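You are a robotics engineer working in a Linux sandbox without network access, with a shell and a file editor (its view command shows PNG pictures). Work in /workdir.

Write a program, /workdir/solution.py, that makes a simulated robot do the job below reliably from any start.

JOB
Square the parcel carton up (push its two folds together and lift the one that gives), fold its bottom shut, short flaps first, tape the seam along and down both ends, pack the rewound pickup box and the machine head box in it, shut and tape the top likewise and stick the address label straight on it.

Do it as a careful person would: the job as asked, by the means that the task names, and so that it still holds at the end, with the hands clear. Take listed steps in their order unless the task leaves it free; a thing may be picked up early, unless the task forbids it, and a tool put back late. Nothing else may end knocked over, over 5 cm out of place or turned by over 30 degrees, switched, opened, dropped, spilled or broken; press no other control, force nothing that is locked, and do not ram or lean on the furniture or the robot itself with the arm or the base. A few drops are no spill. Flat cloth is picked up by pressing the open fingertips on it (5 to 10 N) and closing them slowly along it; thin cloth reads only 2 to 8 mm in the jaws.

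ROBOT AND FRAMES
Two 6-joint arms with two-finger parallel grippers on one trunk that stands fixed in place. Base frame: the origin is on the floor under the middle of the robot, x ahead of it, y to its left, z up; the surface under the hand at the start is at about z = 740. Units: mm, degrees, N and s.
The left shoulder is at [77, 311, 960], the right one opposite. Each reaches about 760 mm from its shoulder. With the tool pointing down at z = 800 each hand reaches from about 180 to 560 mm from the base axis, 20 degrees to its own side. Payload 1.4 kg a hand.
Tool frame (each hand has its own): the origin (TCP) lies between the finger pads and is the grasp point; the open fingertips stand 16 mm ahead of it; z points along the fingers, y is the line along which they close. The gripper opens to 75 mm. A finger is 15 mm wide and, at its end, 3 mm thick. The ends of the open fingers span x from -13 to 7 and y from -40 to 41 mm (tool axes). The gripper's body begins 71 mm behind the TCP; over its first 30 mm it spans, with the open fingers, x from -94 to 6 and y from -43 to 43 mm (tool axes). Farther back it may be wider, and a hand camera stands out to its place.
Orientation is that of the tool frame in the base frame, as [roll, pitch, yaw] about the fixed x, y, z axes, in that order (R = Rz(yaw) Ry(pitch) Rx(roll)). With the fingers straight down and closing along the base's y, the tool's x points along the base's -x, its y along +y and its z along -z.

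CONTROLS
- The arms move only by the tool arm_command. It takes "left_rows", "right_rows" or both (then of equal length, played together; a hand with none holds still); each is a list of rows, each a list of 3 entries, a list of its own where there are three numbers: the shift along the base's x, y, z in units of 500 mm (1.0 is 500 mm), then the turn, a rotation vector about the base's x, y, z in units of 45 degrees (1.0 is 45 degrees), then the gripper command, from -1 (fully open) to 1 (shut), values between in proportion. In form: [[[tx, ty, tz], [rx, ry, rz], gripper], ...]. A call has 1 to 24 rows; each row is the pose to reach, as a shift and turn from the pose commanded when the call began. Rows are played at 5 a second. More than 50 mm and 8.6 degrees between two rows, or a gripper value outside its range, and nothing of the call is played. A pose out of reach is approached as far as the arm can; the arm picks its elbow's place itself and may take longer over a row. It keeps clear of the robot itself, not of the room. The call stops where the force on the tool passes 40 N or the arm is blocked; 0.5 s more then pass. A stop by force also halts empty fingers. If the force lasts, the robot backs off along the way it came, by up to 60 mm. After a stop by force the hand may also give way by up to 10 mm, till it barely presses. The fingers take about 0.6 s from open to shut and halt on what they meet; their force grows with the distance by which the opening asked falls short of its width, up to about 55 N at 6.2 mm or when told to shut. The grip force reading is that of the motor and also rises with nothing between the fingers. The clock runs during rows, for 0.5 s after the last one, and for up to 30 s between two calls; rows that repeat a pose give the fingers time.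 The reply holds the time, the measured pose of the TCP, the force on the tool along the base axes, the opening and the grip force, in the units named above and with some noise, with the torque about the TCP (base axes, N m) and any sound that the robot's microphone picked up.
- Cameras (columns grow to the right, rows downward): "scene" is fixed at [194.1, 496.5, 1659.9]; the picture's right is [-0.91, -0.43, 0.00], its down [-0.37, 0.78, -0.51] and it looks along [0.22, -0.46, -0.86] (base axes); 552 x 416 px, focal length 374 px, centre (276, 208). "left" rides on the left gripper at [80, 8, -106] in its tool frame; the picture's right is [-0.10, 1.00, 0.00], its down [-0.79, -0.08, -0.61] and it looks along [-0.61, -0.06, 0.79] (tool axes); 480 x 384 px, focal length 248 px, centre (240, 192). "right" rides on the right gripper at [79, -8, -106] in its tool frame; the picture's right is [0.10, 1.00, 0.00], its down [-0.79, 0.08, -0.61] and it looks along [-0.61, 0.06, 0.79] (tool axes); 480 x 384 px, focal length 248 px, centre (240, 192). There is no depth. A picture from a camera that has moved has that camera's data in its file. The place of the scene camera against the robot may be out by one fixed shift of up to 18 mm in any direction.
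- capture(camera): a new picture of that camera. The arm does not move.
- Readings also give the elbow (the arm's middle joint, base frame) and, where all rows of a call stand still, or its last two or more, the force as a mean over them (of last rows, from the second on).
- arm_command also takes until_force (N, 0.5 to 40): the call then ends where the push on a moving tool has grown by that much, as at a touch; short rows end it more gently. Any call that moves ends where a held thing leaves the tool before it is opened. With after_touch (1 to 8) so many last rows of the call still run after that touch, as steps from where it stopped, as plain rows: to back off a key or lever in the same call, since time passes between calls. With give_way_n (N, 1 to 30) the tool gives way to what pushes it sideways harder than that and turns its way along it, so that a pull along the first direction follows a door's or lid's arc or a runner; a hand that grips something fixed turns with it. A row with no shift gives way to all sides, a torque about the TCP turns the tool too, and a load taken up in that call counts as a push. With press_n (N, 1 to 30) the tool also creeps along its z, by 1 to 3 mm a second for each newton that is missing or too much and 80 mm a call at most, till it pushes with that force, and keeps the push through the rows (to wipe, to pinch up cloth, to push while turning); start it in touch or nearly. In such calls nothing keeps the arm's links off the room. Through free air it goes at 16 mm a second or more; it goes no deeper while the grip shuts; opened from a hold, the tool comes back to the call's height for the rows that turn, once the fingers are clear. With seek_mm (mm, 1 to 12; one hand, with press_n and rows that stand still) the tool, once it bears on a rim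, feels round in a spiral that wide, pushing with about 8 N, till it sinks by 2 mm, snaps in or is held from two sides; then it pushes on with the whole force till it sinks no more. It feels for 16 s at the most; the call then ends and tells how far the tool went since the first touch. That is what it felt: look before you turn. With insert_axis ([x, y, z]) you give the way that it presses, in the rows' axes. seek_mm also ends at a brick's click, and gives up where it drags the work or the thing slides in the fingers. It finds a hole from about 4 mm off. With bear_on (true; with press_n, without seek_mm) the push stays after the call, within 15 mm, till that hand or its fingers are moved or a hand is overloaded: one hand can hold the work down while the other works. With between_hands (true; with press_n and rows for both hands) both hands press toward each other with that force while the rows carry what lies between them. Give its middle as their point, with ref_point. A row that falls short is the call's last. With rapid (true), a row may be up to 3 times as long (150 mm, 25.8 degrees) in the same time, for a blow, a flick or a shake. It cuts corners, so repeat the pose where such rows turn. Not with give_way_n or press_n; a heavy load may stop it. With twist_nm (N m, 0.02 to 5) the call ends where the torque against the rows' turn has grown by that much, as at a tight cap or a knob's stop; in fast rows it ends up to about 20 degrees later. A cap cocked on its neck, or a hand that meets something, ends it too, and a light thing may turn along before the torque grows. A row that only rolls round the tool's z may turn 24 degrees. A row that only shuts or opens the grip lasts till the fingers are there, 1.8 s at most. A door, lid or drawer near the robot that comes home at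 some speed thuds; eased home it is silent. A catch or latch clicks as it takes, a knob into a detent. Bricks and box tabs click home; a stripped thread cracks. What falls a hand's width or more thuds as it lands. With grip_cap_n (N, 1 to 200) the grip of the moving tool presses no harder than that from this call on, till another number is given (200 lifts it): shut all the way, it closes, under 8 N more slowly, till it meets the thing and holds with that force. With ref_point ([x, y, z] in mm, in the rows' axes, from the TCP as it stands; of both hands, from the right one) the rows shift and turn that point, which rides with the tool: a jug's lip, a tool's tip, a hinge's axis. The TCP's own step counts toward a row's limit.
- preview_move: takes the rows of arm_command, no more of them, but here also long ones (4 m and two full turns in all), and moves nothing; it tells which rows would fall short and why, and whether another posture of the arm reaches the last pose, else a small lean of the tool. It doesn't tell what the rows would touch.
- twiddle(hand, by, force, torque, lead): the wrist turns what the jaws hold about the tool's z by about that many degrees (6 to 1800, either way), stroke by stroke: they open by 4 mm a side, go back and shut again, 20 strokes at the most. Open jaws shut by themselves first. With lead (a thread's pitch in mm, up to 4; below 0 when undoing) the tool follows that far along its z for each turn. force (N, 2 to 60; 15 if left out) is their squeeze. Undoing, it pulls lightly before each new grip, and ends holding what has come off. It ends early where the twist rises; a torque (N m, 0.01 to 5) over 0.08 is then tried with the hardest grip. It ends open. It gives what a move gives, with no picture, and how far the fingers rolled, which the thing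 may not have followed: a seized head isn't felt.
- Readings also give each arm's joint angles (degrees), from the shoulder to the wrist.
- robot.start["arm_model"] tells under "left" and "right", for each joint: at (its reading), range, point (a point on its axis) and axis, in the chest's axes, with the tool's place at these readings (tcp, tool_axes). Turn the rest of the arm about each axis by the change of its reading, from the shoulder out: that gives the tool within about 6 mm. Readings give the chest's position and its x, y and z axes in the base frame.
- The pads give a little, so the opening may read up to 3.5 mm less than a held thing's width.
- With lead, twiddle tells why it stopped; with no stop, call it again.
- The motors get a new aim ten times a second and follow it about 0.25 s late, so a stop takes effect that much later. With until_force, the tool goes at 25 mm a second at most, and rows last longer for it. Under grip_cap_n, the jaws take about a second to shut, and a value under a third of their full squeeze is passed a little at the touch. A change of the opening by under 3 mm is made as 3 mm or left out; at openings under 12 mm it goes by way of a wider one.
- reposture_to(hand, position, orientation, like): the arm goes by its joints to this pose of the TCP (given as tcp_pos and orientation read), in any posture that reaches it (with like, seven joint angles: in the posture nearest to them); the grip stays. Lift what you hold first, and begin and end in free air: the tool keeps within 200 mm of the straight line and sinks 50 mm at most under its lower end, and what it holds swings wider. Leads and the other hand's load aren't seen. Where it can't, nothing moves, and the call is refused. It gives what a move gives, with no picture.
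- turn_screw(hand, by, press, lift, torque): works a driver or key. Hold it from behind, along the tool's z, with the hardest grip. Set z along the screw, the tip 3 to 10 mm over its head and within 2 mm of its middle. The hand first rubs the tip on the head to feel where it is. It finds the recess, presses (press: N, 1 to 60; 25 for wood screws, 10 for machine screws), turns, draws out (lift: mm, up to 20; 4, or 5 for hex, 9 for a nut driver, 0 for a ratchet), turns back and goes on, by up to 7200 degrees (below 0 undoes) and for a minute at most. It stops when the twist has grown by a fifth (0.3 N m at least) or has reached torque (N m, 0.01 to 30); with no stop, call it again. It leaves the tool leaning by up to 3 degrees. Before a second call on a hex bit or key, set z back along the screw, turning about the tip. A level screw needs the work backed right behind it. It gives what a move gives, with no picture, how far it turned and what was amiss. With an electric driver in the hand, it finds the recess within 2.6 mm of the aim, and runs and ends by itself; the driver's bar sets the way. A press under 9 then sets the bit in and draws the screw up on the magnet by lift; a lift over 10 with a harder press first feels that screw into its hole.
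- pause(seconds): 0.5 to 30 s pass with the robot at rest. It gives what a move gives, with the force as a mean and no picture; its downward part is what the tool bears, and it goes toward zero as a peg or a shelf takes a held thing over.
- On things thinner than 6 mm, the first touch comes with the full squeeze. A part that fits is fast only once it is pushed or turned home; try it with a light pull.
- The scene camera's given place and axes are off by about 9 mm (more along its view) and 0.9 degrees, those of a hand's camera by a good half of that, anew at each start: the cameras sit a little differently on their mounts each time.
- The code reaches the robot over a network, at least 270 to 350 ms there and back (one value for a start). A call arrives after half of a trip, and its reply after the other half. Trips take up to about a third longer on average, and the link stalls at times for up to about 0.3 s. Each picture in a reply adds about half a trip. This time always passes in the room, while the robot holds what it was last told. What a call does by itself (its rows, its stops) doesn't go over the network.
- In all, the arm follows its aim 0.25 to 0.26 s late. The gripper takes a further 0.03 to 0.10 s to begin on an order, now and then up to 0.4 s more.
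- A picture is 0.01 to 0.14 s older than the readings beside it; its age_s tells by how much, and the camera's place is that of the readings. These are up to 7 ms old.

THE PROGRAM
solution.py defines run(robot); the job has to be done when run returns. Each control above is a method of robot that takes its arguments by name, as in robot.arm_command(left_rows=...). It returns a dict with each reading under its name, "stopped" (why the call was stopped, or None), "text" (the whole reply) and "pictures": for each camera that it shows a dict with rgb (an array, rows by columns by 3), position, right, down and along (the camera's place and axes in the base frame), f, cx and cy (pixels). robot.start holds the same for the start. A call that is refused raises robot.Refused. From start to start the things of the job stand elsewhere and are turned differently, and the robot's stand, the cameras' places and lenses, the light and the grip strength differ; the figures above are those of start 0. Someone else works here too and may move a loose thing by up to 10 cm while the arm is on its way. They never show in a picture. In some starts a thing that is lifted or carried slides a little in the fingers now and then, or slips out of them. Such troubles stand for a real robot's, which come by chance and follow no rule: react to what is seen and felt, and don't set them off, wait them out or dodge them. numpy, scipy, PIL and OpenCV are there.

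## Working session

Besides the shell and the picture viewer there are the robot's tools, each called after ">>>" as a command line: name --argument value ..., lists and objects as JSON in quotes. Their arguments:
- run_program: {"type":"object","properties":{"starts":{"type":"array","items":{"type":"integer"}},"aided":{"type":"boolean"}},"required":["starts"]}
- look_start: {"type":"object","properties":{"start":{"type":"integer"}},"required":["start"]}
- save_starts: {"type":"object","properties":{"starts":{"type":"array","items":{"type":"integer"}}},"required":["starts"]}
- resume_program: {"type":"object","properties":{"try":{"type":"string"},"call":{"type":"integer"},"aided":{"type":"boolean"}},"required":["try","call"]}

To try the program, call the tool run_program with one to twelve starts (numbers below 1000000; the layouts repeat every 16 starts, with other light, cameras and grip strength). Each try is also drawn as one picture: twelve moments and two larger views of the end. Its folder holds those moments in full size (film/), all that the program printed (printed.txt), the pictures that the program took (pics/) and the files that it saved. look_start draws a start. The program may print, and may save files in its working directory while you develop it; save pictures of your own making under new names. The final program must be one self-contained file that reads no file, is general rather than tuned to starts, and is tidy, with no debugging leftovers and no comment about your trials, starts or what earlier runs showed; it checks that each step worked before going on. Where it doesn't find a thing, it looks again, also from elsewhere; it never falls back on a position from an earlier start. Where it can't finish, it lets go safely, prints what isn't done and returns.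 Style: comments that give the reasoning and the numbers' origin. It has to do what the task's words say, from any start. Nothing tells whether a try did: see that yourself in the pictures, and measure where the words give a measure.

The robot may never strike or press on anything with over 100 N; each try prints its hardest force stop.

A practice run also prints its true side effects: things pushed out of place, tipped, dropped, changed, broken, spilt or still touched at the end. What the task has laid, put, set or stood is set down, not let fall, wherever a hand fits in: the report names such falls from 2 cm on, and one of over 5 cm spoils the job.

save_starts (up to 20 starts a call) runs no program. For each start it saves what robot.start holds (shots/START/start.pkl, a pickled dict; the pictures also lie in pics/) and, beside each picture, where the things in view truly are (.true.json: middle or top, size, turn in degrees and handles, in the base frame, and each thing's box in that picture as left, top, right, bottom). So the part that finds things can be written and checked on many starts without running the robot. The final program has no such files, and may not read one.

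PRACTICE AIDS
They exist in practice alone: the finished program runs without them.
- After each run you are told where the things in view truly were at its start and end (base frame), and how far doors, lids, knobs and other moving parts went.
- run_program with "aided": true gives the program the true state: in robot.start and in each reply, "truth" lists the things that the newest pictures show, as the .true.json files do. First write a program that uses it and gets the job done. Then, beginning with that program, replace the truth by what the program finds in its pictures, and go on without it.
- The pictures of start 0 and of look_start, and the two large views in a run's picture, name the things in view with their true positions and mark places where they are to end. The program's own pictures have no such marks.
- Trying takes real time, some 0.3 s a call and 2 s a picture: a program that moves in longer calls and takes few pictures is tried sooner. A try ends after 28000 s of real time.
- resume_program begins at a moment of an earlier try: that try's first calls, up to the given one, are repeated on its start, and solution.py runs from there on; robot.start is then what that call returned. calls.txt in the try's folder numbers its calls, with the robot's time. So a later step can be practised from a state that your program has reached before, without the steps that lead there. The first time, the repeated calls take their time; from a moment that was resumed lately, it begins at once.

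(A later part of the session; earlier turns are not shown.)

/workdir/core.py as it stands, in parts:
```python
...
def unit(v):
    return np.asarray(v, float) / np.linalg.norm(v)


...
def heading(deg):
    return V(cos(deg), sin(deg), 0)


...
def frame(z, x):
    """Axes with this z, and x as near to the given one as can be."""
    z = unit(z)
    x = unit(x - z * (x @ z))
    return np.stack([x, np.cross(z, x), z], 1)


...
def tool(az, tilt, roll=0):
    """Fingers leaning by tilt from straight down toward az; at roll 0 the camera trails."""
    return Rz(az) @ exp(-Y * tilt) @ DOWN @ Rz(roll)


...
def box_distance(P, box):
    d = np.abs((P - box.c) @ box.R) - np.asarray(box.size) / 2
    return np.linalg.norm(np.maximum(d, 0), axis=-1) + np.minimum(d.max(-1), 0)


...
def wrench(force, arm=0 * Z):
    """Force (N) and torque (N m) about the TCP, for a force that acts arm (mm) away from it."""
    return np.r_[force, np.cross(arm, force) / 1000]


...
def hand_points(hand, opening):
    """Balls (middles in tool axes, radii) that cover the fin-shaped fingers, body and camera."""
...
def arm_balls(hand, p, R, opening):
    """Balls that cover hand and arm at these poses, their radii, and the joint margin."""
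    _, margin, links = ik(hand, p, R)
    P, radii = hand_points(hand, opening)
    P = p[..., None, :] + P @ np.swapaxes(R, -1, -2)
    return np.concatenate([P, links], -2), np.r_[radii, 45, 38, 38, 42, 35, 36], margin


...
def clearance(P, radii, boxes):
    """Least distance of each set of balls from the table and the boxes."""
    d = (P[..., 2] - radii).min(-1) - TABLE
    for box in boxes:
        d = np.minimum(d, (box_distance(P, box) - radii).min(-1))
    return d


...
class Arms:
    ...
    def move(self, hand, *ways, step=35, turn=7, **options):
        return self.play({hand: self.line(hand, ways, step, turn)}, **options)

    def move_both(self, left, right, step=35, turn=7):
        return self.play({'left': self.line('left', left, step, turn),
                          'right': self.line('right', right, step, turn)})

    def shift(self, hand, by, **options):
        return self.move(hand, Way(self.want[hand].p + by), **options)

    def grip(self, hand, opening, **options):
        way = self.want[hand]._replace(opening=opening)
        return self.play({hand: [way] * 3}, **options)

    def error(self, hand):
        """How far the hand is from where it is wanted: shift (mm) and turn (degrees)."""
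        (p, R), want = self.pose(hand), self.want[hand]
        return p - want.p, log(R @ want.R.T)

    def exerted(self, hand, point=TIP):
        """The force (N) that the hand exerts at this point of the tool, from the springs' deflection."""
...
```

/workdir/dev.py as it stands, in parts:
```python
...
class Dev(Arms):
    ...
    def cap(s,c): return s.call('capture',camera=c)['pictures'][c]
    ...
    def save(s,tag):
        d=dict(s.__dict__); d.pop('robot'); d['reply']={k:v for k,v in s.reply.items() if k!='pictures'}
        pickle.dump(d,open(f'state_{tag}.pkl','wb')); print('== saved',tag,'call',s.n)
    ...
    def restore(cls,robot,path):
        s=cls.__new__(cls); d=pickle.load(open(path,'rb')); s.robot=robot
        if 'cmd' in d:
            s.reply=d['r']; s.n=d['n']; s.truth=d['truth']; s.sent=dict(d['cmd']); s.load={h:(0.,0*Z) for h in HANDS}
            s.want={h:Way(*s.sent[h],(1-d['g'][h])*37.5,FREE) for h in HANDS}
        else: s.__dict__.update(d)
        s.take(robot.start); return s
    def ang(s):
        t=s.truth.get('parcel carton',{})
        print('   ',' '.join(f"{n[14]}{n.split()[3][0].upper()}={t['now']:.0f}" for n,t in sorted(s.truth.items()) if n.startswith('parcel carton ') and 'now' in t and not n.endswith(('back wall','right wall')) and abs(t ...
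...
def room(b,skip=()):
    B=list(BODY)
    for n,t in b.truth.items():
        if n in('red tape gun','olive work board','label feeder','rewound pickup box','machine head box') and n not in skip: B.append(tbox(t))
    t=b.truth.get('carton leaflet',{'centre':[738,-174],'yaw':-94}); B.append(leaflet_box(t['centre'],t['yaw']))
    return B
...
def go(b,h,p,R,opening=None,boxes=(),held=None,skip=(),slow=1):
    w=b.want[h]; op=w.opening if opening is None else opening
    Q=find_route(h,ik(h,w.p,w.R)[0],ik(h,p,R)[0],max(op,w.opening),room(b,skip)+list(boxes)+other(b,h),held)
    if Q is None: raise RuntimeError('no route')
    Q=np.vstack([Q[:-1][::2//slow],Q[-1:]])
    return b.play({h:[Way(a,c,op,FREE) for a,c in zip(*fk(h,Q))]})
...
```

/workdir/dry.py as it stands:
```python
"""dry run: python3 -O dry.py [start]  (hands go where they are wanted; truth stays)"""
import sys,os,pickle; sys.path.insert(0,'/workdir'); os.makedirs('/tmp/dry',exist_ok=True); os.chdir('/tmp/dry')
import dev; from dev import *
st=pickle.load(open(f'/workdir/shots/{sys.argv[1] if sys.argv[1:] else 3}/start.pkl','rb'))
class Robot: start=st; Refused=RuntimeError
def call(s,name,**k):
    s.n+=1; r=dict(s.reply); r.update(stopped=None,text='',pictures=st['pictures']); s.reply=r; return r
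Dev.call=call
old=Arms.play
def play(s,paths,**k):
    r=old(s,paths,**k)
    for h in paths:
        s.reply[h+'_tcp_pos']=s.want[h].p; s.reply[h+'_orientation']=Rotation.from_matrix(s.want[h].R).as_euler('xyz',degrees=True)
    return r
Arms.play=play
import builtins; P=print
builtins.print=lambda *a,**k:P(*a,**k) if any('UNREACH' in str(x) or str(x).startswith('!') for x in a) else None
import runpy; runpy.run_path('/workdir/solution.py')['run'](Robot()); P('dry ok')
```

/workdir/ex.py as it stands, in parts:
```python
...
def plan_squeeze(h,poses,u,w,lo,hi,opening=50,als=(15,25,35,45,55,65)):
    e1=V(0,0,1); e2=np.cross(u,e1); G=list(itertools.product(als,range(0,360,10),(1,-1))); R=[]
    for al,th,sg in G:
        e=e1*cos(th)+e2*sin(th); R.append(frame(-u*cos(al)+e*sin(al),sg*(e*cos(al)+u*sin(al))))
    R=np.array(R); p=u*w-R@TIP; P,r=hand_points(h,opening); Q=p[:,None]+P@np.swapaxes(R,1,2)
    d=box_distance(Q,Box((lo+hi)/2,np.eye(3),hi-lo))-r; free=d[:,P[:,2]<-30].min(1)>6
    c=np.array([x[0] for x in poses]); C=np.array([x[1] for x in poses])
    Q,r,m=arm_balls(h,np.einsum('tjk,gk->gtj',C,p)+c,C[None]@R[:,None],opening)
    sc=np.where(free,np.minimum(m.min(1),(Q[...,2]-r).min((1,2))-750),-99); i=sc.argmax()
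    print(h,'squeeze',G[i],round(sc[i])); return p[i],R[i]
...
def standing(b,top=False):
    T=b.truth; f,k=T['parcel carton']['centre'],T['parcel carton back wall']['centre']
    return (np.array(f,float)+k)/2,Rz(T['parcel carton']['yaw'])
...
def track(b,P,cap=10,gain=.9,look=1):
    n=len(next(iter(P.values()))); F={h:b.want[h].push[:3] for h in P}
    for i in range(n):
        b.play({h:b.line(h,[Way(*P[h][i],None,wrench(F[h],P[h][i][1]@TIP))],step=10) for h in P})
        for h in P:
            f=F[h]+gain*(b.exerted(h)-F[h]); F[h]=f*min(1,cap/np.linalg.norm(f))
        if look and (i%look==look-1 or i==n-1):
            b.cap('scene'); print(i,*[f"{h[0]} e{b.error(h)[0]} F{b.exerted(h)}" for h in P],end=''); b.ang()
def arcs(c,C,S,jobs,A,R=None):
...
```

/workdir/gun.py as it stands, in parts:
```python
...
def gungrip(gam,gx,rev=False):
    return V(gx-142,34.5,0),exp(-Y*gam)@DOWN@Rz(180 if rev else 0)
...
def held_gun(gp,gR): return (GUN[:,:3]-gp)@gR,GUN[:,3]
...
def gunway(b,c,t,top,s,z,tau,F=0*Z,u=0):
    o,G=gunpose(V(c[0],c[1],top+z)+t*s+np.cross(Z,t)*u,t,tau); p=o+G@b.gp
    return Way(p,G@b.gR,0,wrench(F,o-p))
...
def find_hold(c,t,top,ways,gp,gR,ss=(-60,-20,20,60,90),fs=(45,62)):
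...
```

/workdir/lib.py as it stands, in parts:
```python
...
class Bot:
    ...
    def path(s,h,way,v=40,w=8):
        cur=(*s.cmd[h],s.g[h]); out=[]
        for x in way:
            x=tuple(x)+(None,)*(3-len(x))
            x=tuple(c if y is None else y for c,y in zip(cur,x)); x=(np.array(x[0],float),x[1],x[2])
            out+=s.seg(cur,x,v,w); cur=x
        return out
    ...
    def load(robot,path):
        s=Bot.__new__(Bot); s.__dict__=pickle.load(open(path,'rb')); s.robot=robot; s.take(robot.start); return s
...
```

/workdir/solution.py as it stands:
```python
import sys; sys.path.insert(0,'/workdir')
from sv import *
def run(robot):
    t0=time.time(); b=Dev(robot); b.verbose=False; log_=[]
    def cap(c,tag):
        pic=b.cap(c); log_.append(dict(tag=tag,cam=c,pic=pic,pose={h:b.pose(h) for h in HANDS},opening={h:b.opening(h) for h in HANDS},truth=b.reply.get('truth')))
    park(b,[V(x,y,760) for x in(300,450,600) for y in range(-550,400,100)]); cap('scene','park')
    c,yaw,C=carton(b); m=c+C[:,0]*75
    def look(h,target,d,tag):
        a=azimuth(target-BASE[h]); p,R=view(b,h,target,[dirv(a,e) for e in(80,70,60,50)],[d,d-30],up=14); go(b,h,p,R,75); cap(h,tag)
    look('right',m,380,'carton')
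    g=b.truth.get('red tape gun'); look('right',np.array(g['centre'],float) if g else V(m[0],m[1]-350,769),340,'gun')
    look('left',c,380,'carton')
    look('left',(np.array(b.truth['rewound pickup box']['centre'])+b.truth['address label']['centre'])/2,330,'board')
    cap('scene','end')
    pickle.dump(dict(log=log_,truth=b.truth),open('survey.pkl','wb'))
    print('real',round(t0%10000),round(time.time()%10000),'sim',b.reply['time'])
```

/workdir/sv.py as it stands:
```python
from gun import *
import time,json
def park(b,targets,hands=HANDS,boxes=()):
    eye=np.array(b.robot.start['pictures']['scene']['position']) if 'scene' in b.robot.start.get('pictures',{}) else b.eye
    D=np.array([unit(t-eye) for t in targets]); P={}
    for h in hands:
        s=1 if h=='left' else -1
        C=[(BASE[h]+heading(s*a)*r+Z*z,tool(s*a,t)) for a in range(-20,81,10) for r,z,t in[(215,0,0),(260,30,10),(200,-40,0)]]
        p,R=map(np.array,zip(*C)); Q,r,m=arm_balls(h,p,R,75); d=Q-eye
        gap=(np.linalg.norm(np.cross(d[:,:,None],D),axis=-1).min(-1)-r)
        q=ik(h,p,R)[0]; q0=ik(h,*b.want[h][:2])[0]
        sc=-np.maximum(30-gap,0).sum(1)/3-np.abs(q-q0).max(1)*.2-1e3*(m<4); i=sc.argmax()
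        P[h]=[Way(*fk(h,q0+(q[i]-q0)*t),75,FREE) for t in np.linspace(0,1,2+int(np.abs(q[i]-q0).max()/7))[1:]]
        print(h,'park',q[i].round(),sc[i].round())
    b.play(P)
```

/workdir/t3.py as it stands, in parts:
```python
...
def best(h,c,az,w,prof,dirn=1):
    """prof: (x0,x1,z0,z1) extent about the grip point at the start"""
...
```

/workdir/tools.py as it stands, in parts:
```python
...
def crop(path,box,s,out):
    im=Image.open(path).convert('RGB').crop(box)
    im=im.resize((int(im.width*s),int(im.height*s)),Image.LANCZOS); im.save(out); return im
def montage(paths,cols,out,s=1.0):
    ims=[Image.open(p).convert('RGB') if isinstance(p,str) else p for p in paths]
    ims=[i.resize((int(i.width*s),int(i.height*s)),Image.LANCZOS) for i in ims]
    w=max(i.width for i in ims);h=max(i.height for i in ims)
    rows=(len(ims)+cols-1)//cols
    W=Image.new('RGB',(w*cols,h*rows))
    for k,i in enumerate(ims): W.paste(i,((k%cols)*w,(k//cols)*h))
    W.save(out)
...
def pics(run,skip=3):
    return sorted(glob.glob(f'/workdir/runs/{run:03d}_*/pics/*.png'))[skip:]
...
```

```bash
cd /workdir
for r in 012 013 030 038 039 044; do echo "=== $r"; cat runs/${r}_start3/solution.py | tail -n +3; done; echo; cat runs/039_start3/printed.txt | cut -c1-170 | head -30
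```

```text
=== 012
from kin import *
def run(robot):
    b=Bot(robot); Z=V(0,0,1); zt={}
    for hl,hr in [(0,8.5)]:
        c,yaw,C=carton(b); u=C[:,0]
        RL=tool(yaw+9,35,90); RR=tool(yaw+180,35,90)
        RL=max([tool(yaw+9,35,r) for r in(-90,90)],key=lambda R:ik('left',c-120*u+20*Z,R)[1])
        b.both([(tip(c-122*u+50*Z,RL),RL,1),(tip(c-122*u+20*Z,RL),)],[(tip(c+275*u+50*Z,RR),RR,1),(tip(c+275*u+15*Z,RR),)],quiet=True)
        for h in('left','right'):
            r=b.rel(h,[0,0,-40],v=5,until_force=4,quiet=True); zt[h]=tipof(b.pose(h))[2]; b.rel(h,[0,0,1],quiet=True)
        Rw={'left':RL,'right':RR}; zw={'left':zt['left']+hl,'right':zt['right']+hr}
        def step(dl,dr,gain=.8,lift=None):
            way={}
            for h,d in(('left',dl),('right',-dr)):
                p,R=b.pose(h); pc,Rc=b.cmd[h]
                up=(zw[h]-tipof((p,R))[2])*gain
                if h=='left': up=np.clip((b.F(h)[2]-3)*.4,-2,4)
                if h=='right' and lift is not None: up=lift
                way[h]=b.path(h,[(pc+d*u+Z*up,exp(.6*rv(Rw[h]@R.T))@Rc)],v=4)
            keep={h:way[h][-1][:2] for h in way}
            r=b.play(way,quiet=True)
            if not r['stopped']: b.cmd.update(keep)
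            return r
        def rep(k):
            print(k,b.F('left'),b.F('right'),np.round([tipof(b.pose(h))[2]-zt[h] for h in zt],1),b.truth['parcel carton left wall']['now'],b.truth['parcel carton back wall']['centre'][2],b.truth['parcel carton inside']['top'])
        step(0,0); step(6,6); step(6,4); step(3,3); b.cap('scene')
        for k in range(8): step(7,7)
        rep(0); b.save('pushed')
        for k in range(12):
            r=step(0,1,lift=4); rep(k)
            if r['stopped'] or b.truth['parcel carton left wall']['now']>15: break
        b.cap('scene'); b.show('left'); b.show('right'); b.save('open')
=== 013
from kin import *
def run(robot):
    b=Bot.load(robot,'/workdir/runs/012_start3/state_open.pkl'); Z=V(0,0,1)
    c,yaw,C=carton(b); u=C[:,0]
    act={h:b.pose(h) for h in('left','right')}; off={h:(b.cmd[h][0]-act[h][0],rv(b.cmd[h][1]@act[h][1].T)) for h in act}
    def arc(t,r=150): return u*r*np.cos(np.radians(t))+Z*r*np.sin(np.radians(t))
    def at(t):
        k=np.interp(t,[16,45,70],[1,.2,0.1]); r=np.interp(t,[50,80],[150,140])
        return {h:(act[h][0]+off[h][0]*k+((arc(t,r)-arc(16)) if h=='right' else 0),exp(off[h][1]*k)@act[h][1],1) for h in act}
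    def goto(a,z):
        T=np.linspace(a,z,2+int(abs(z-a)/3))[1:]
        b.play({h:[at(t)[h] for t in T] for h in act}); b.ang()
    goto(16,40); goto(40,70); goto(70,92); b.cap('scene'); b.save('sq')
    p=b.cmd['right'][0]
    b.rel('right',u*70,v=8); b.ang()
    b.go('right',p,v=10); goto(92,110); b.cap('scene')
    p=b.cmd['right'][0]
    b.rel('right',u*100,v=8); b.ang()
    b.go('right',p,v=10); goto(110,130); b.cap('scene')
    b.rel('right',u*120+Z*20,v=8); b.cap('scene'); b.ang()
    b.call('pause',seconds=10); b.ang(); b.save('end')
=== 030
def run(robot):
    b=Dev.restore(robot,'/workdir/runs/025_start3/state_pinch.pkl'); b.verbose=False
    w=b.want['right']; a=heading(-103); th0=70
    def arc(t,N=2,dz=0): return Way(w.p+a*150*(cos(t)-cos(th0))+Z*(150*(sin(t)-sin(th0))+dz),w.R,0,wrench(-Z*N))
    b.move('right',*[arc(t) for t in np.linspace(70,130,12)],step=10); b.cap('scene'); b.ang()
    b.move('right',*[arc(t,0) for t in np.linspace(130,92,6)],step=10); b.cap('scene'); b.ang()
    c,yaw,C=carton(b); p0,R0=b.want['right'][:2]
    P=tip_path(c,yaw,V(345,-150,0),-90,30,-15,-1); d=p0-P[0][0]; d[2]=0
    P=[(p+d*(1-i/18)+Z*min(12*i,30),R) for i,(p,R) in enumerate(P)]
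    b.move('right',*[Way(*x) for x in P[1:]],step=15); b.cap('scene'); b.ang()
    b.shift('right',V(20,0,-27),step=8); b.cap('scene'); b.ang()
    b.grip('right',50); b.shift('right',V(-5,0,50)); b.cap('scene'); b.ang()
    b.move('right',Way(V(380,-260,1050),tool(20,30,-60),0)); b.cap('scene'); b.save('free'); b.verbose=True
    c,C=standing(b); S=dict.fromkeys(SIDES,0)
    fold2(b,c,C,S,{'left':('a-',0),'right':('a+',0)},125); b.save('short')
=== 038
def run(robot):
    b=Dev.restore(robot,'/workdir/runs/037_start3/state_lp.pkl'); b.verbose=False; h='right'
    c,C=standing(b); yaw=azimuth(C[:,0]); CB=[Box(c,C,(230,160,253))]
    b.move('left',Way(push=wrench(-4*Z,V(20,-20,-20))))
    k='a+'; R=lean(0,8)@tool(yaw+180,0); n=C@SIDES[k][0]; pt=R@V(5,0,16)
    W=lambda th,F,r=60:Way(flap_point(c,C,k,th,r,0,2)-pt,R,0,wrench(-F*(n*cos(th)+Z*sin(th)),pt))
    go(b,h,W(60,0).p+Z*60,R,0,CB)
    b.move(h,W(66,0),W(80,2),W(95,3),step=8); say(b,h,'95')
    b.call('pause',seconds=20)
    b.move(h,W(80,0),W(60,0),step=8); say(b,h,'after 20 s at 95')
    for th in 110,120,130,140,150:
        b.move(h,W(th-10,3),W(th,3.5),step=8); say(b,h,th)
    b.move(h,*[W(t,0) for t in (130,110,90,70)],step=12); say(b,h,'up')
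    b.call('pause',seconds=20); say(b,h,'later')
    b.save('ob')
=== 039
def run(robot):
    b=Dev.restore(robot,'/workdir/runs/035_start3/state_short.pkl'); b.verbose=False; h='left'
    c,C=standing(b); yaw=azimuth(C[:,0]); CB=[Box(c,C,(230,160,253))]
    go(b,'right',V(330,-400,1000),tool(0,25),0,CB)
    k='w+'; s=65
    p,R=corner_pinch(c,C,k,-3,s)
    go(b,h,p-R[:,2]*55,R,50,CB); b.move(h,Way(p),step=15); b.grip(h,0); say(b,h,'pinched')
    c,C=standing(b)
    w=sole(c,C,45,-20); go(b,'right',w.p+Z*50,w.R,0,CB); b.move('right',w,sole(c,C,-6,-20,4),step=10); say(b,'right','sole'); b.save('sole')
    H=flap_point(c,C,k,0,0); ax=C[:,0]
    def L(a,M,F):
        q,R=corner_pinch(c,C,k,a,s); w=wrench(-F*Z,H-q-C[:,0]*60); w[3:]+=ax*M
        return Way(q,R,None,w)
    for a in 20,42:
        b.move(h,L(a-10,.2,3),L(a,.25,3),step=8,turn=4); say(b,h,f'{a} {b.error(h)[1]}')
    b.move('right',sole(c,C,20,-25),sole(c,C,90,-30),step=15); say(b,h,'left')
    b.move(h,*[L(a,.3,3) for a in (55,70,82,92)],step=8,turn=4); say(b,h,f'92 {b.error(h)[1]}'); b.save('far')
    k2='w-'; n=C@SIDES[k2][0]; R=tool(azimuth(-n),45); pt=R@TIP
    W=lambda th,F,r=60:Way(flap_point(c,C,k2,th,r,0,3)-pt,R,0,wrench(-F*(n*cos(th)+Z*sin(th)),pt))
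    go(b,'right',W(-25,0).p,R,0,CB)
    b.move('right',W(0,1),W(15,3),W(30,3.5),W(45,4),step=8); say(b,'right','45')
    b.move('right',W(60,4),W(75,4.5),W(90,5),step=8); say(b,'right','90'); b.save('near')
=== 044
def run(robot):
    b=Dev.restore(robot,'/workdir/runs/039_start3/state_sole.pkl'); b.verbose=False; h='left'
    c,C=standing(b); yaw=azimuth(C[:,0]); CB=[Box(c,C,(230,160,253))]
    k='w+'; s=65; P=lambda a:corner_pinch(c,C,k,a,s)
    H=flap_point(c,C,k,0,0); ax=C[:,0]
    def L(a,M,F):
        q,R=P(a); w=wrench(-F*Z,H-q-C[:,0]*70); w[3:]+=ax*M
        return Way(q,R,None,w)
    b.move(h,*[L(a,.22,3) for a in (10,20,32,42)],step=8,turn=4)
    b.move('right',sole(c,C,20,-25),sole(c,C,100,-30),step=15); b.move(h,L(45,.25,4),turn=4); say(b,h,'45'); b.save('45')
    k2='w-'; n=C@SIDES[k2][0]; R=tool(azimuth(-n),45); pt=R@TIP
    W=lambda th,F,r=62:Way(flap_point(c,C,k2,th,r,30,3)-pt,R,0,wrench(-F*(n*cos(th)+Z*sin(th)),pt))
    go(b,'right',W(-25,0).p,R,0,CB)
    b.move('right',W(0,1),W(15,2.5),W(30,3.5),W(45,4),step=8); say(b,'right','45')
    assert b.truth['parcel carton front bottom flap']['now']>25
    b.move('right',W(60,4),W(75,4.5),W(90,6),W(90,10),step=8); say(b,'right','90'); b.save('near')
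    b.move(h,Way(push=FREE)); b.move(h,L(25,0,0),turn=5); b.grip(h,40); w=b.want[h]; b.move(h,Way(w.p-w.R[:,2]*55),step=15); say(b,h,'let go')
    n=C@SIDES[k][0]; RL=tool(yaw,50); pl=RL@TIP
    WL=lambda th,F,r=60:Way(flap_point(c,C,k,th,r,60,3)-pl,RL,0,wrench(-F*(n*cos(th)+Z*sin(th)),pl))
    go(b,h,WL(-5,0,68).p,RL,0,[Box(c,C,(230,160,110)),flap_box(c,C,k,20)])
    b.move(h,WL(20,1),WL(35,3),WL(50,3.5),WL(65,4),WL(78,4.5),WL(90,5),step=8); say(b,h,'90'); b.save('both')
    top=c+Z*(H2+2)
    b.move(h,Way(top-C[:,0]*55-RL@V(6,0,16),RL,40,wrench(-7*Z,pl)),step=3); b.move(h,Way(push=wrench(-12*Z,pl))); say(b,h,'straddle')
    b.move('right',Way(push=FREE)); b.shift('right',V(-30,-30,60)); say(b,h,'alone'); b.save('shut')
    # gun
    h='right'; CB=[Box(c,C,(230,160,253))]
    o,G=gun_truth(b); gp,gR=gungrip(10,-70); p,R=o+G@gp,G@gR
    go(b,h,p-R[:,2]*55,R,60,CB); b.move(h,Way(p+R[:,2]*4),step=15); b.grip(h,0)
    b.load[h]=(GW,(COM-gp)@gR); b.shift(h,Z*25,step=10)
    G1=Rz(48); p1=V(325,-510,769)
    b.move(h,Way(p1+Z*25,G1@gR),step=15,turn=5); b.move(h,Way(p1),step=8); b.load[h]=(0,0*Z); b.move(h,Way(p1)); b.grip(h,60); b.shift(h,Z*70)
    b.cap('scene'); b.cap('right'); print(b.truth['red tape gun'])
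    o,G=gun_truth(b); gp,gR=gungrip(20,-55,True); p,R=o+G@gp,G@gR; print(ik(h,p,R)[0])
    go(b,h,p+Z*60,R,60,CB); b.cap('right'); b.move(h,Way(p+R[:,2]*4),step=15); b.grip(h,0)
    pp,RR=b.pose(h); b.gp,b.gR=G.T@(pp-o),G.T@RR; print(b.gp,gp)
    b.load[h]=(GW,(COM-gp)@gR); b.shift(h,Z*120,step=15); say(b,h,'gun'); b.cap('right'); print(b.truth['red tape gun']); b.save('gun')

pinched e[-0.3  0.9  1.3] F[-0.  -0.4 -0.3]    bB=-3 lB=64 lW=87 rB=68 [313, -190, 866] -89.0 90
sole e[ 2.3 -1.6 -3.4] F[-0.2  0.9 -2.3]    lB=96 lW=87 rB=104 [313, -191, 866] -89.0 90
== saved sole call 120
20 [-0.2 -0.1  0.7] e[2.  0.3 1.4] F[ 0.4 -0.5 -3. ]    bB=20 lB=96 lW=88 rB=104 [313, -191, 866] -89.0 90
42 [-0.7 -0.3  1. ] e[ 3.6 -0.3  4.3] F[-0.5  0.3 -2.8]    bB=42 lB=96 lW=88 rB=104 [313, -191, 866] -89.0 90
left e[ 3.4 -0.4  4.1] F[-0.6  0.4 -2.8]    bB=42 lB=84 lW=87 rB=88 [313, -190, 866] -89.0 90
92 [-7.3 -2.9 -0.9] e[-1.3 -3.  47.7] F[-0.4  1.3 -6.2]    bB=72 fB=-20 fT=-56 lB=88 lT=-3 lW=87 rB=89 [334, -196, 854] -91.0 67
== saved far call 128
45 e[ 3.2 -1.3 -2.6] F[-0.4 -0.   0.1]    bB=72 fB=-21 fT=-57 lB=88 lT=-4 lW=87 rB=89 [334, -197, 854] -91.0 67
90 e[-21.2  -8.  -22.1] F[ 0.3  0.2 -0.5]    bB=72 fB=-21 fT=-57 lB=88 lT=-4 lW=87 rB=89 [334, -197, 854] -91.0 67
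== saved near call 134
```

```bash
cd /workdir; cat > sq.py <<'E'
from sv import *
SQ=[(al,th,sg) for al in (25,35,45,55,65) for th in range(0,360,15) for sg in (1,-1)]
def squeeze_grips(h,u,half,at,lo,hi,opening=56):
    """grips (carton axes) on the wall with outward normal u"""
    e1=Z; e2=np.cross(u,e1); R=[]
    for al,th,sg in SQ:
        e=e1*cos(th)+e2*sin(th); R.append(frame(-u*cos(al)+e*sin(al),sg*(e*cos(al)+u*sin(al))))
    R=np.array(R); corner=np.array([V(6 if s[2]<0 else -7,0,16) for s in SQ])
    p=at+u*half-np.einsum('gij,gj->gi',R,corner); P,r=hand_points(h,opening); Q=p[:,None]+P@np.swapaxes(R,1,2)
    d=box_distance(Q,Box((lo+hi)/2,np.eye(3),hi-lo))-r
    return p,R,corner,d[:,P[:,2]<-30].min(1)>7
def best_squeeze(h,poses,u,half,at,lo,hi,boxes,opening=56):
    p,R,corner,free=squeeze_grips(h,u,half,at,lo,hi,opening)
    c=np.array([x[0] for x in poses]); C=np.array([x[1] for x in poses])
    Q,r,m=arm_balls(h,np.einsum('tjk,gk->gtj',C,p)+c,C[None]@R[:,None],opening)
    d=clearance(Q,r,boxes).min(1)
    sc=np.where(free,np.minimum(np.minimum(m.min(1),d/2),20)-np.array([s[0] for s in SQ])/10,-99); i=sc.argmax()
    return p[i],R[i],corner[i],(SQ[i],m.min(1)[i].round(),d[i].round())
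LO,HI=V(-113.5,-78.5,-54),V(113.5,78.5,126.5)   # bottom shut, top flaps open; origin in the middle of the walls
def tumble(c0,C0,axis,turn,c1=None,n=13,yaw=0):
    corners=np.array(list(itertools.product(*zip(LO,HI)))); out=[]; mid=(LO+HI)/2
    m0=c0+C0@mid; m1=m0 if c1 is None else c1
    for t in np.linspace(0,1,n):
        k=np.clip((t-.1)/.8,0,1); C=Rz(yaw*k)@exp(axis*turn*k)@C0; c=m0+(m1-m0)*k-C@mid; c[2]=740-(corners@C.T)[:,2].min()+min(15,200*t,200*(1-t)); out.append((c,C))
    return out
def do_tumble(b,poses,N=7,at=V(0,0,0),skip=()):
    c0,C0=poses[0]; ul=X*np.sign(C0[1,0]); U={'left':ul,'right':-ul}; B=room(b,skip)
    G={h:best_squeeze(h,poses[::2],U[h],113.5,at,LO,HI,B) for h in U}; print({h:G[h][3] for h in G})
    def W(h,P,d=0,N=N,dz=0,up=1):
        R=P[1]@G[h][1]; return Way(P[0]+P[1]@(G[h][0]+U[h]*d)+Z*dz,R,56,wrench(-N*P[1]@U[h]+Z*up,R@G[h][2]))
    def both(f,tag,**k):
        b.move_both(f('left'),f('right'),**k); b.cap('scene'); print(tag,*[f'{h[0]} e{b.error(h)[0]} F{b.exerted(h)}' for h in U],end=''); b.ang()
    CB=[Box(c0+C0@(LO+HI)/2,C0,HI-LO)]
    for h in U: w=W(h,poses[0],25,0); go(b,h,w.p,w.R,56,CB,skip=skip)
    both(lambda h:[W(h,poses[0],0,0,up=0),W(h,poses[0],up=0)],'bite',step=8); b.save('bite')
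    both(lambda h:[W(h,P) for P in poses[1:4]],'lift',step=12)
    both(lambda h:[W(h,P) for P in poses[4:8]],'mid',step=12)
    both(lambda h:[W(h,P) for P in poses[8:]]+[W(h,poses[-1],dz=-4,up=0)],'down',step=12)
    both(lambda h:[W(h,poses[-1],0,0,-2,0),W(h,poses[-1],25,0,0,0)],'off',step=8)
def carton_pose(b):
    """middle of the walls, axes (z toward the top opening) from the truth"""
    T=b.truth; f=np.array(T['parcel carton']['centre'],float); k=np.array(T['parcel carton back wall']['centre'],float); c=(f+k)/2
    x=heading(T['parcel carton']['yaw']); ft=np.array(T['parcel carton front top flap']['pivot'],float)
    z=ft-f; z-=x*(z@x); z=unit(z); z=np.round(z) if abs(z[2])>.9 else unit(z*V(1,1,0))
    return c,frame(z,x)
E
cat > solution.py <<'E'
import sys; sys.path.insert(0,'/workdir')
from sq import *
def run(robot):
    b=Dev.restore(robot,'/workdir/runs/053_start3/state_cut.pkl'); b.verbose=False; h='right'
    c,C=standing(b); t=-C[:,0]; top=919; CB=[Box(c-Z*37,C,(230,160,180))]
    G1=Rz(48); gp,gR=gungrip(20,-55,True); p1=V(325,-520,769)
    go(b,h,p1+Z*50,G1@gR,0,CB,held_gun(b.gp,b.gR),skip=['red tape gun']); b.move(h,Way(p1),step=8); b.load[h]=(0,0*Z); b.move(h,Way(p1)); b.grip(h,60); b.shift(h,Z*90)
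    b.cap('scene'); b.cap('right'); print(b.truth['red tape gun']); b.save('gundown')
    c,C=standing(b); C0=frame(-Z,C[:,0])
    do_tumble(b,tumble(c,C0,t,90,V(410,-150,0))); b.save('q2')
    c,C0=carton_pose(b); print(c,C0)
    do_tumble(b,tumble(c,C0,t,90)); b.save('q3')
E
python3 -O dry.py; python3 - <<'E'
import sys; sys.path.insert(0,'/workdir')
from sq import *
for x in 340,400,460:
  for y in -220,-150,-80,0:
    row=[]
    for az in 75,90,105,120,135,150:
        t=heading(az); best=[]
        for turn in 90,-90:
            P=tumble(V(x,y,866),frame(-Z,-t),t,turn,n=5); C0=P[0][1]; ul=X*np.sign(C0[1,0])
            r=[best_squeeze(h,P,u,113.5,0*Z,LO,HI,BODY)[3] for h,u in(('left',ul),('right',-ul))]
            best.append((min(r[0][1],r[1][1]),turn,r[0][0][0],r[1][0][0]))
        row.append('%3d(%+d %d %d)'%max(best))
    print(x,y,*row)
E
```

```text
  UNREACHABLE left 48 49 [ -51.   53.  138. -101.  -11.   90.] -13.0
  UNREACHABLE left 0 7 [ -51.   53.  137. -100.  -11.   90.] -12.0
  UNREACHABLE left 0 6 [-53.  52. 134. -96.  -9.  90.] -8.0
  UNREACHABLE left 27 28 [ -51.   53.  138. -101.  -11.   90.] -13.0
  UNREACHABLE left 0 7 [ -51.   53.  137. -100.  -11.   90.] -12.0
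  UNREACHABLE left 0 6 [-53.  52. 134. -96.  -9.  90.] -8.0
dry ok
340 -220  12(+90 25 45)  12(+90 35 55)   8(+90 25 65)  -4(+90 35 65) -17(-90 45 65) -24(+90 45 65)
340 -150  11(+90 25 35)  13(+90 35 45)  14(+90 25 65)   1(+90 35 65)  -3(+90 25 65) -23(+90 45 65)
340 -80  10(+90 25 35)  14(+90 25 35)  15(+90 45 55)   3(+90 35 65)  -5(+90 25 55) -14(+90 45 65)
340 0   8(+90 35 25)  13(+90 35 35)   8(+90 25 35)   2(+90 45 65)  -7(+90 25 65) -17(+90 45 65)
400 -220   5(+90 25 35)   9(+90 35 65)  -5(+90 25 55)  -4(+90 25 65) -28(-90 35 65) -36(-90 25 65)
400 -150  14(+90 35 35)  13(+90 35 45)   0(+90 35 65)  -5(+90 25 65) -14(+90 35 65) -38(-90 25 65)
400 -80  11(+90 35 35)  15(+90 35 35)   4(+90 35 65)  -2(+90 35 55) -13(+90 35 65) -35(+90 35 65)
400 0   8(+90 45 25)  17(+90 25 25)   8(+90 25 45)  -3(+90 45 55) -15(-90 35 65) -30(+90 35 65)
460 -220   7(+90 25 45)  -3(+90 25 45) -10(+90 25 65) -19(-90 35 65) -53(-90 35 65) -64(-90 35 55)
460 -150   7(-90 25 35)   3(-90 25 55)  -5(+90 35 55) -17(-90 35 65) -34(-90 35 65) -56(+90 35 65)
460 -80   4(+90 35 45)  12(+90 25 35)  -2(+90 35 45) -14(-90 35 65) -29(+90 35 65) -46(+90 35 65)
460 0   2(+90 35 35)  13(+90 35 35)   2(+90 35 35) -11(-90 45 65) -25(+90 35 55) -35(+90 35 65)
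```

```bash
cd /workdir; cat > t4.py <<'E'
from sq import *
import sys
class B: pass
def tape_ways(c,t,top,gam,gx,t1):
    b=B(); b.gp,b.gR=gungrip(gam,gx,True)
    return b,[gunway(b,c,t,top,*a) for a in[(-150,-55,78),(-124,15,74),(-40,11,70),(105,11,t1),(135,10,t1),(124,-55,t1)]]
for top in 919,848:
  print('top',top)
  for x in 340,400,460:
    for y in -240,-150,-70:
        row=[]
        for az in 105,120,135,150:
            t=heading(az); c=V(x,y,0); best=(-99,)
            for gam in 0,15,30,45:
                b,w=tape_ways(c,t,top,gam,-45,42); m=min(ik('right',k.p,k.R)[1] for k in w)
                if m>best[0]: best=(m,gam,b,w)
            m,gam,b,w=best
            H=find_hold(c,t,top,w[3:],b.gp,b.gR,ss=(0,50,90),fs=(60,))
            row.append('R%3d g%2d L %s'%(m,gam,'%4d %3d %-16s'%(H[0][0],H[0][1],H[0][3]) if H else ' '*25))
        print(x,y,'|'.join(row))
E
time python3 t4.py
```

```text
top 919
340 -240 R 19 g 0 L    9  90 (-120, 40, -180)|R 18 g30 L   27  50 (-105, 50, -75) |R 19 g30 L   34  50 (-90, 40, -60)  |R 15 g30 L   40   0 (-75, 40, -45)  
340 -150 R 15 g 0 L  -13  90 (-120, 50, 165) |R 21 g 0 L   26  90 (-105, 50, -60) |R 23 g15 L   40   0 (-90, 40, -45)  |R 23 g30 L   48   0 (-90, 30, -75)  
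340 -70 R 15 g 0 L  -19  90 (-105, 40, -30) |R 21 g 0 L    9  90 (-105, 40, -180)|R 29 g 0 L   42   0 (-105, 40, -90) |R 30 g15 L   50   0 (-90, 20, -60)  
400 -240 R 27 g 0 L   -3  90 (-105, 40, -165)|R 29 g15 L   23  50 (-90, 50, -45)  |R 29 g30 L   32  50 (-90, 50, -75)  |R 21 g30 L   37  50 (-90, 40, -90)  
400 -150 R 22 g 0 L  -20  90 (-90, 50, -165) |R 29 g 0 L   10  90 (-120, 40, -150)|R 30 g15 L   35   0 (-75, 40, -30)  |R 30 g30 L   40   0 (-75, 40, -45)  
400 -70 R 23 g 0 L  -32  90 (-90, 50, 0)    |R 31 g 0 L    0  90 (-105, 40, -180)|R 34 g15 L   33  50 (-105, 50, -90) |R 36 g30 L   46   0 (-90, 30, -15)  
460 -240 R 31 g15 L  -21  90 (-90, 50, -150) |R 32 g30 L    2  90 (-90, 50, -60)  |R 31 g30 L   26  90 (-90, 50, -60)  |R 18 g30 L   32  50 (-75, 50, -75)  
460 -150 R 33 g 0 L  -26  90 (-105, 50, -180)|R 35 g15 L   -2  90 (-105, 40, -180)|R 37 g30 L   32  50 (-90, 50, -75)  |R 27 g30 L   35   0 (-60, 40, -30)  
460 -70 R 32 g 0 L  -39  90 (-60, 40, -60)  |R 35 g 0 L  -10  90 (-105, 50, -150)|R 44 g15 L   26  90 (-90, 50, -60)  |R 29 g15 L   40   0 (-75, 40, -45)  
top 848
340 -240 R 17 g30 L   -3  90 (-120, 40, -180)|R 18 g30 L   32  50 (-105, 50, -75) |R 21 g45 L   40  50 (-105, 40, -45) |R 17 g30 L   42   0 (-90, 40, -90)  
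340 -150 R 13 g30 L  -13  90 (-120, 50, 165) |R 18 g30 L   26  90 (-105, 50, -60) |R 23 g15 L   45   0 (-90, 30, -45)  |R 26 g45 L   49   0 (-90, 30, -30)  
340 -70 R 12 g15 L   -4  90 (-120, 40, 150) |R 18 g30 L   21  90 (-105, 50, -90) |R 25 g15 L   49   0 (-120, 30, -30) |R 28 g45 L   55   0 (-105, 20, -75) 
400 -240 R 23 g15 L  -10  90 (-90, 50, -45)  |R 27 g45 L   15  90 (-105, 50, -105)|R 29 g45 L   33  50 (-90, 40, -60)  |R 20 g45 L   40  50 (-90, 40, -45)  
400 -150 R 19 g15 L  -16  90 (-90, 50, -165) |R 27 g15 L   26  90 (-105, 50, -60) |R 28 g30 L   40  50 (-105, 40, -45) |R 31 g45 L   45   0 (-75, 30, -45)  
400 -70 R 17 g15 L  -22  90 (-75, 20, -150) |R 25 g15 L   15  90 (-120, 30, 150) |R 34 g15 L   40  50 (-105, 40, -45) |R 34 g30 L   49   0 (-90, 30, -30)  
460 -240 R 31 g15 L  -23  90 (-90, 50, -150) |R 32 g30 L    5  90 (-90, 50, -60)  |R 35 g45 L   26  90 (-90, 50, -60)  |R 16 g45 L   34  50 (-75, 40, -60)  
460 -150 R 26 g15 L  -32  90 (-90, 50, -165) |R 35 g15 L    9  90 (-105, 40, -180)|R 37 g30 L   32  50 (-90, 50, -75)  |R 31 g45 L   40  50 (-90, 40, -45)  
460 -70 R 23 g15 L  -43  90 (-75, 50, -75)  |R 32 g15 L    1  90 (-105, 40, -180)|R 38 g15 L   31  50 (-90, 50, -60)  |R 33 g30 L   41   0 (-75, 30, -15)  
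real	1m8.560s
user	0m55.101s
sys	0m4.808s
```

```bash
cd /workdir
python3 - <<'E'
from tools import *
import glob
f=[sorted(glob.glob(f'runs/054_start{k}/pics/*left.png'))[-1] for k in (8,12,13)]
g=[sorted(glob.glob(f'runs/054_start12/pics/*.png'))[i] for i in (4,5,6)]
montage(f+g,3,'v/a.png',1.0)
E
```

```text
(no output)
```

View /workdir/v/a.png

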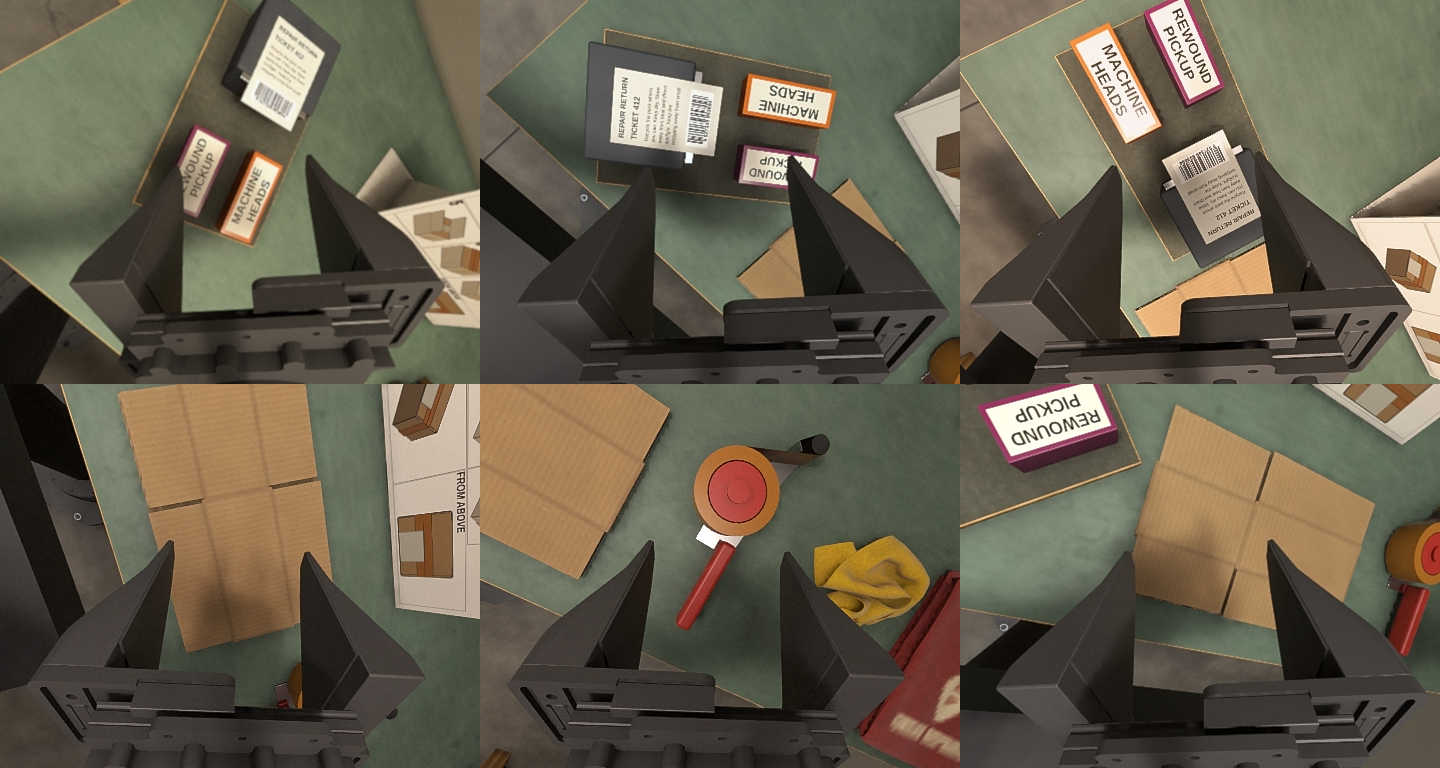

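```bash
cd /workdir; python3 - <<'E'
s=open('solution.py').read()
s=s[:s.index("    c,C0=carton_pose(b)")]
s=s.replace("V(410,-150,0)","V(400,-170,0)")
open('solution.py','w').write(s)
E
python3 -O dry.py
```

```text
  UNREACHABLE left 48 49 [ -51.   53.  138. -101.  -11.   90.] -13.0
  UNREACHABLE left 0 7 [ -51.   53.  137. -100.  -11.   90.] -12.0
  UNREACHABLE left 0 6 [-53.  52. 134. -96.  -9.  90.] -8.0
dry ok
```

>>> resume_program --try "053_start3" --call 234 --aided true

```text
start 3: the program ran to its end; ended at 489 s after 22 calls; force stops 0; side effects: none; picture: runs/055_start3/film.png
truly, at the start (base frame, mm): parcel carton middle [375.0, -42.0, 742.0], turned -99.0 degrees; rewound pickup box middle [441.0, 300.0, 772.0], turned 10.0 degrees; parcel carton inside top [331.0, -35.0, 818.0], turned -99.0 degrees; machine head box middle [458.0, 211.0, 769.0], turned 10.0 degrees; address label middle [602.0, 283.0, 827.0], turned -80.0 degrees; parcel carton front bottom flap middle [288.0, -28.0, 742.0], turned to 0.0 degrees (shut 90.0, open 0.0); parcel carton left bottom flap middle [297.0, 6.0, 748.0], turned to 0.0 degrees (shut 90.0, open 0.0); parcel carton left wall middle [381.0, -7.0, 748.0], turned to 2.0 degrees (shut 90.0, open 0.0); parcel carton back bottom flap middle [264.0, -176.0, 751.0], turned to 0.0 degrees (shut 90.0, open 0.0); parcel carton back wall middle [352.0, -190.0, 751.0], turned to 178.0 degrees (shut 90.0, open 0.0); parcel carton front top flap middle [463.0, -56.0, 742.0], turned to 0.0 degrees (shut 90.0, open 0.0); parcel carton left top flap middle [465.0, -20.0, 748.0], turned to 0.0 degrees (shut 90.0, open 0.0); parcel carton back top flap middle [439.0, -204.0, 751.0], turned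 to 0.0 degrees (shut 90.0, open 0.0); olive work board middle [536.0, 271.0, 746.0], turned -80.0 degrees; label feeder middle [628.0, 288.0, 789.0], turned -80.0 degrees; red tape gun middle [434.0, -450.0, 769.0], turned -22.0 degrees
truly, at the end (base frame, mm): parcel carton middle [258.0, -178.0, 866.0], turned -86.0 degrees; rewound pickup box middle [441.0, 300.0, 772.0], turned 10.0 degrees; parcel carton inside top [335.0, -174.0, 911.0], turned -86.0 degrees; machine head box middle [458.0, 211.0, 769.0], turned 10.0 degrees; address label middle [602.0, 283.0, 827.0], turned -80.0 degrees; parcel carton right wall middle [342.0, -286.0, 866.0], turned to 89.1 degrees (shut 90.0, open 0.0); parcel carton left top flap middle [328.0, -63.0, 782.0], turned to 0.5 degrees (shut 90.0, open 0.0); parcel carton right top flap middle [342.0, -285.0, 782.0], turned to 1.5 degrees (shut 90.0, open 0.0); parcel carton left wall middle [328.0, -63.0, 866.0], turned to 89.1 degrees (shut 90.0, open 0.0); parcel carton right bottom flap middle [340.0, -248.0, 913.0], turned to 89.7 degrees (shut 90.0, open 0.0); parcel carton back wall middle [412.0, -171.0, 866.0], turned to 90.9 degrees (shut 90.0, open 0.0); parcel carton back top flap middle [411.0, -171.0, 778.0], turned to 1.0 degrees (shut 90.0, open 0.0); red tape gun middle [352.0, -470.0, 769.0], turned 48.0 degrees; parcel carton left bottom flap middle [330.0, -101.0, 913.0], turned to 89.7 degrees (shut 90.0, open 0.0); parcel carton back bottom flap middle [374.0, -173.0, 917.0], turned to 89.5 degrees (shut 90.0, open 0.0); parcel carton front bottom flap middle [296.0, -176.0, 918.0], turned to 89.2 degrees (shut 90.0, open 0.0)
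truly, parts that move: parcel carton front bottom flap turns from 90 (shut) to 0 (open) degrees: 0 at the start, 0 to 89.4 on the way, 89.2 at the end; parcel carton left bottom flap turns from 90 (shut) to 0 (open) degrees: 0 at the start, 0 to 89.7 on the way, 89.7 at the end; parcel carton left wall turns from 90 (shut) to 0 (open) degrees: 2 at the start, 2 to 89.1 on the way, 89.1 at the end; parcel carton back bottom flap turns from 90 (shut) to 0 (open) degrees: 0 at the start, 0 to 89.8 on the way, 89.5 at the end; parcel carton back wall turns from 90 (shut) to 0 (open) degrees: 178 at the start, 90.9 to 178 on the way, 90.9 at the end; parcel carton front top flap turns from 90 (shut) to 0 (open) degrees: 0 at the start, 0 to 1.7 on the way, 1.6 at the end; parcel carton left top flap turns from 90 (shut) to 0 (open) degrees: 0 at the start, 0 to 0.5 on the way, 0.5 at the end; parcel carton back top flap turns from 90 (shut) to 0 (open) degrees: 0 at the start, -0.3 to 6.7 on the way, 1 at the end
{'name': 'red tape gun', 'centre': [352.0, -470.0, 769.0], 'size': [307.0, 125.0, 58.0], 'yaw': 48.0, 'tilt': 0, 'foot_top_z': [740.0, 798.0], 'handles': [[302.0, -552.0, 769.0]]}
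== saved gundown call 242
{'left': ((35, 300, 1), np.float64(28.0), np.float64(42.0)), 'right': ((65, 75, -1), np.float64(12.0), np.float64(28.0))}
  UNREACHABLE left 0 43 [ 18.   8. 104.  74. -47. 129.] -11.0
bite l e[-3.3 -3.8  4.8] F[ 3.  -8.2 -1.7] r e[-2.8  5.3  1.2] F[-0.6  5.6 -0.5]    bB=90 fB=89 lB=90 lW=89 rB=90 [303, -221, 868] -91.0 90
== saved bite call 248
lift l e[-1.6 -6.6  8.6] F[ 0.5 -6.1 -0.2] r e[-0.4  5.   2.3] F[-2.6  4.9  0.7]    bB=90 fB=89 lB=90 lW=89 rB=90 [307, -217, 866] -89.0 90
mid l e[ 2.  -7.7 12.3] F[-0.1 -5.6 -0.2] r e[-0.5  4.8  5.8] F[-0.4  6.6 -0.3]    bB=90 fB=89 lB=90 lW=89 rB=90 [316, -196, 866] -88.0 90
down l e[ 4.5 -5.6 21.3] F[-0.  -8.4 -3.5] r e[6.  4.9 4.7] F[-1.4  6.  -0.9]    bB=90 bT=7 fB=89 lB=90 lW=89 rB=90 [373, -171, 920] -87.0 118
off l e[-0.4 -0.2 -4.9] F[0.2 0.7 1.1] r e[1.4 1.7 1.6] F[-0.2 -0.  -0.2]    bB=90 fB=89 lB=90 lW=89 rB=90 [258, -178, 866] -86.0 90
== saved q2 call 256
```

```bash
cd /workdir; python3 -c "
from tools import *
f=pics(55,0)[-5:-1]
montage([crop(x,(220,90,552,330),2.2,'v/x.png') for x in f],2,'v/a.png')
"
```

```text
(no output)
```

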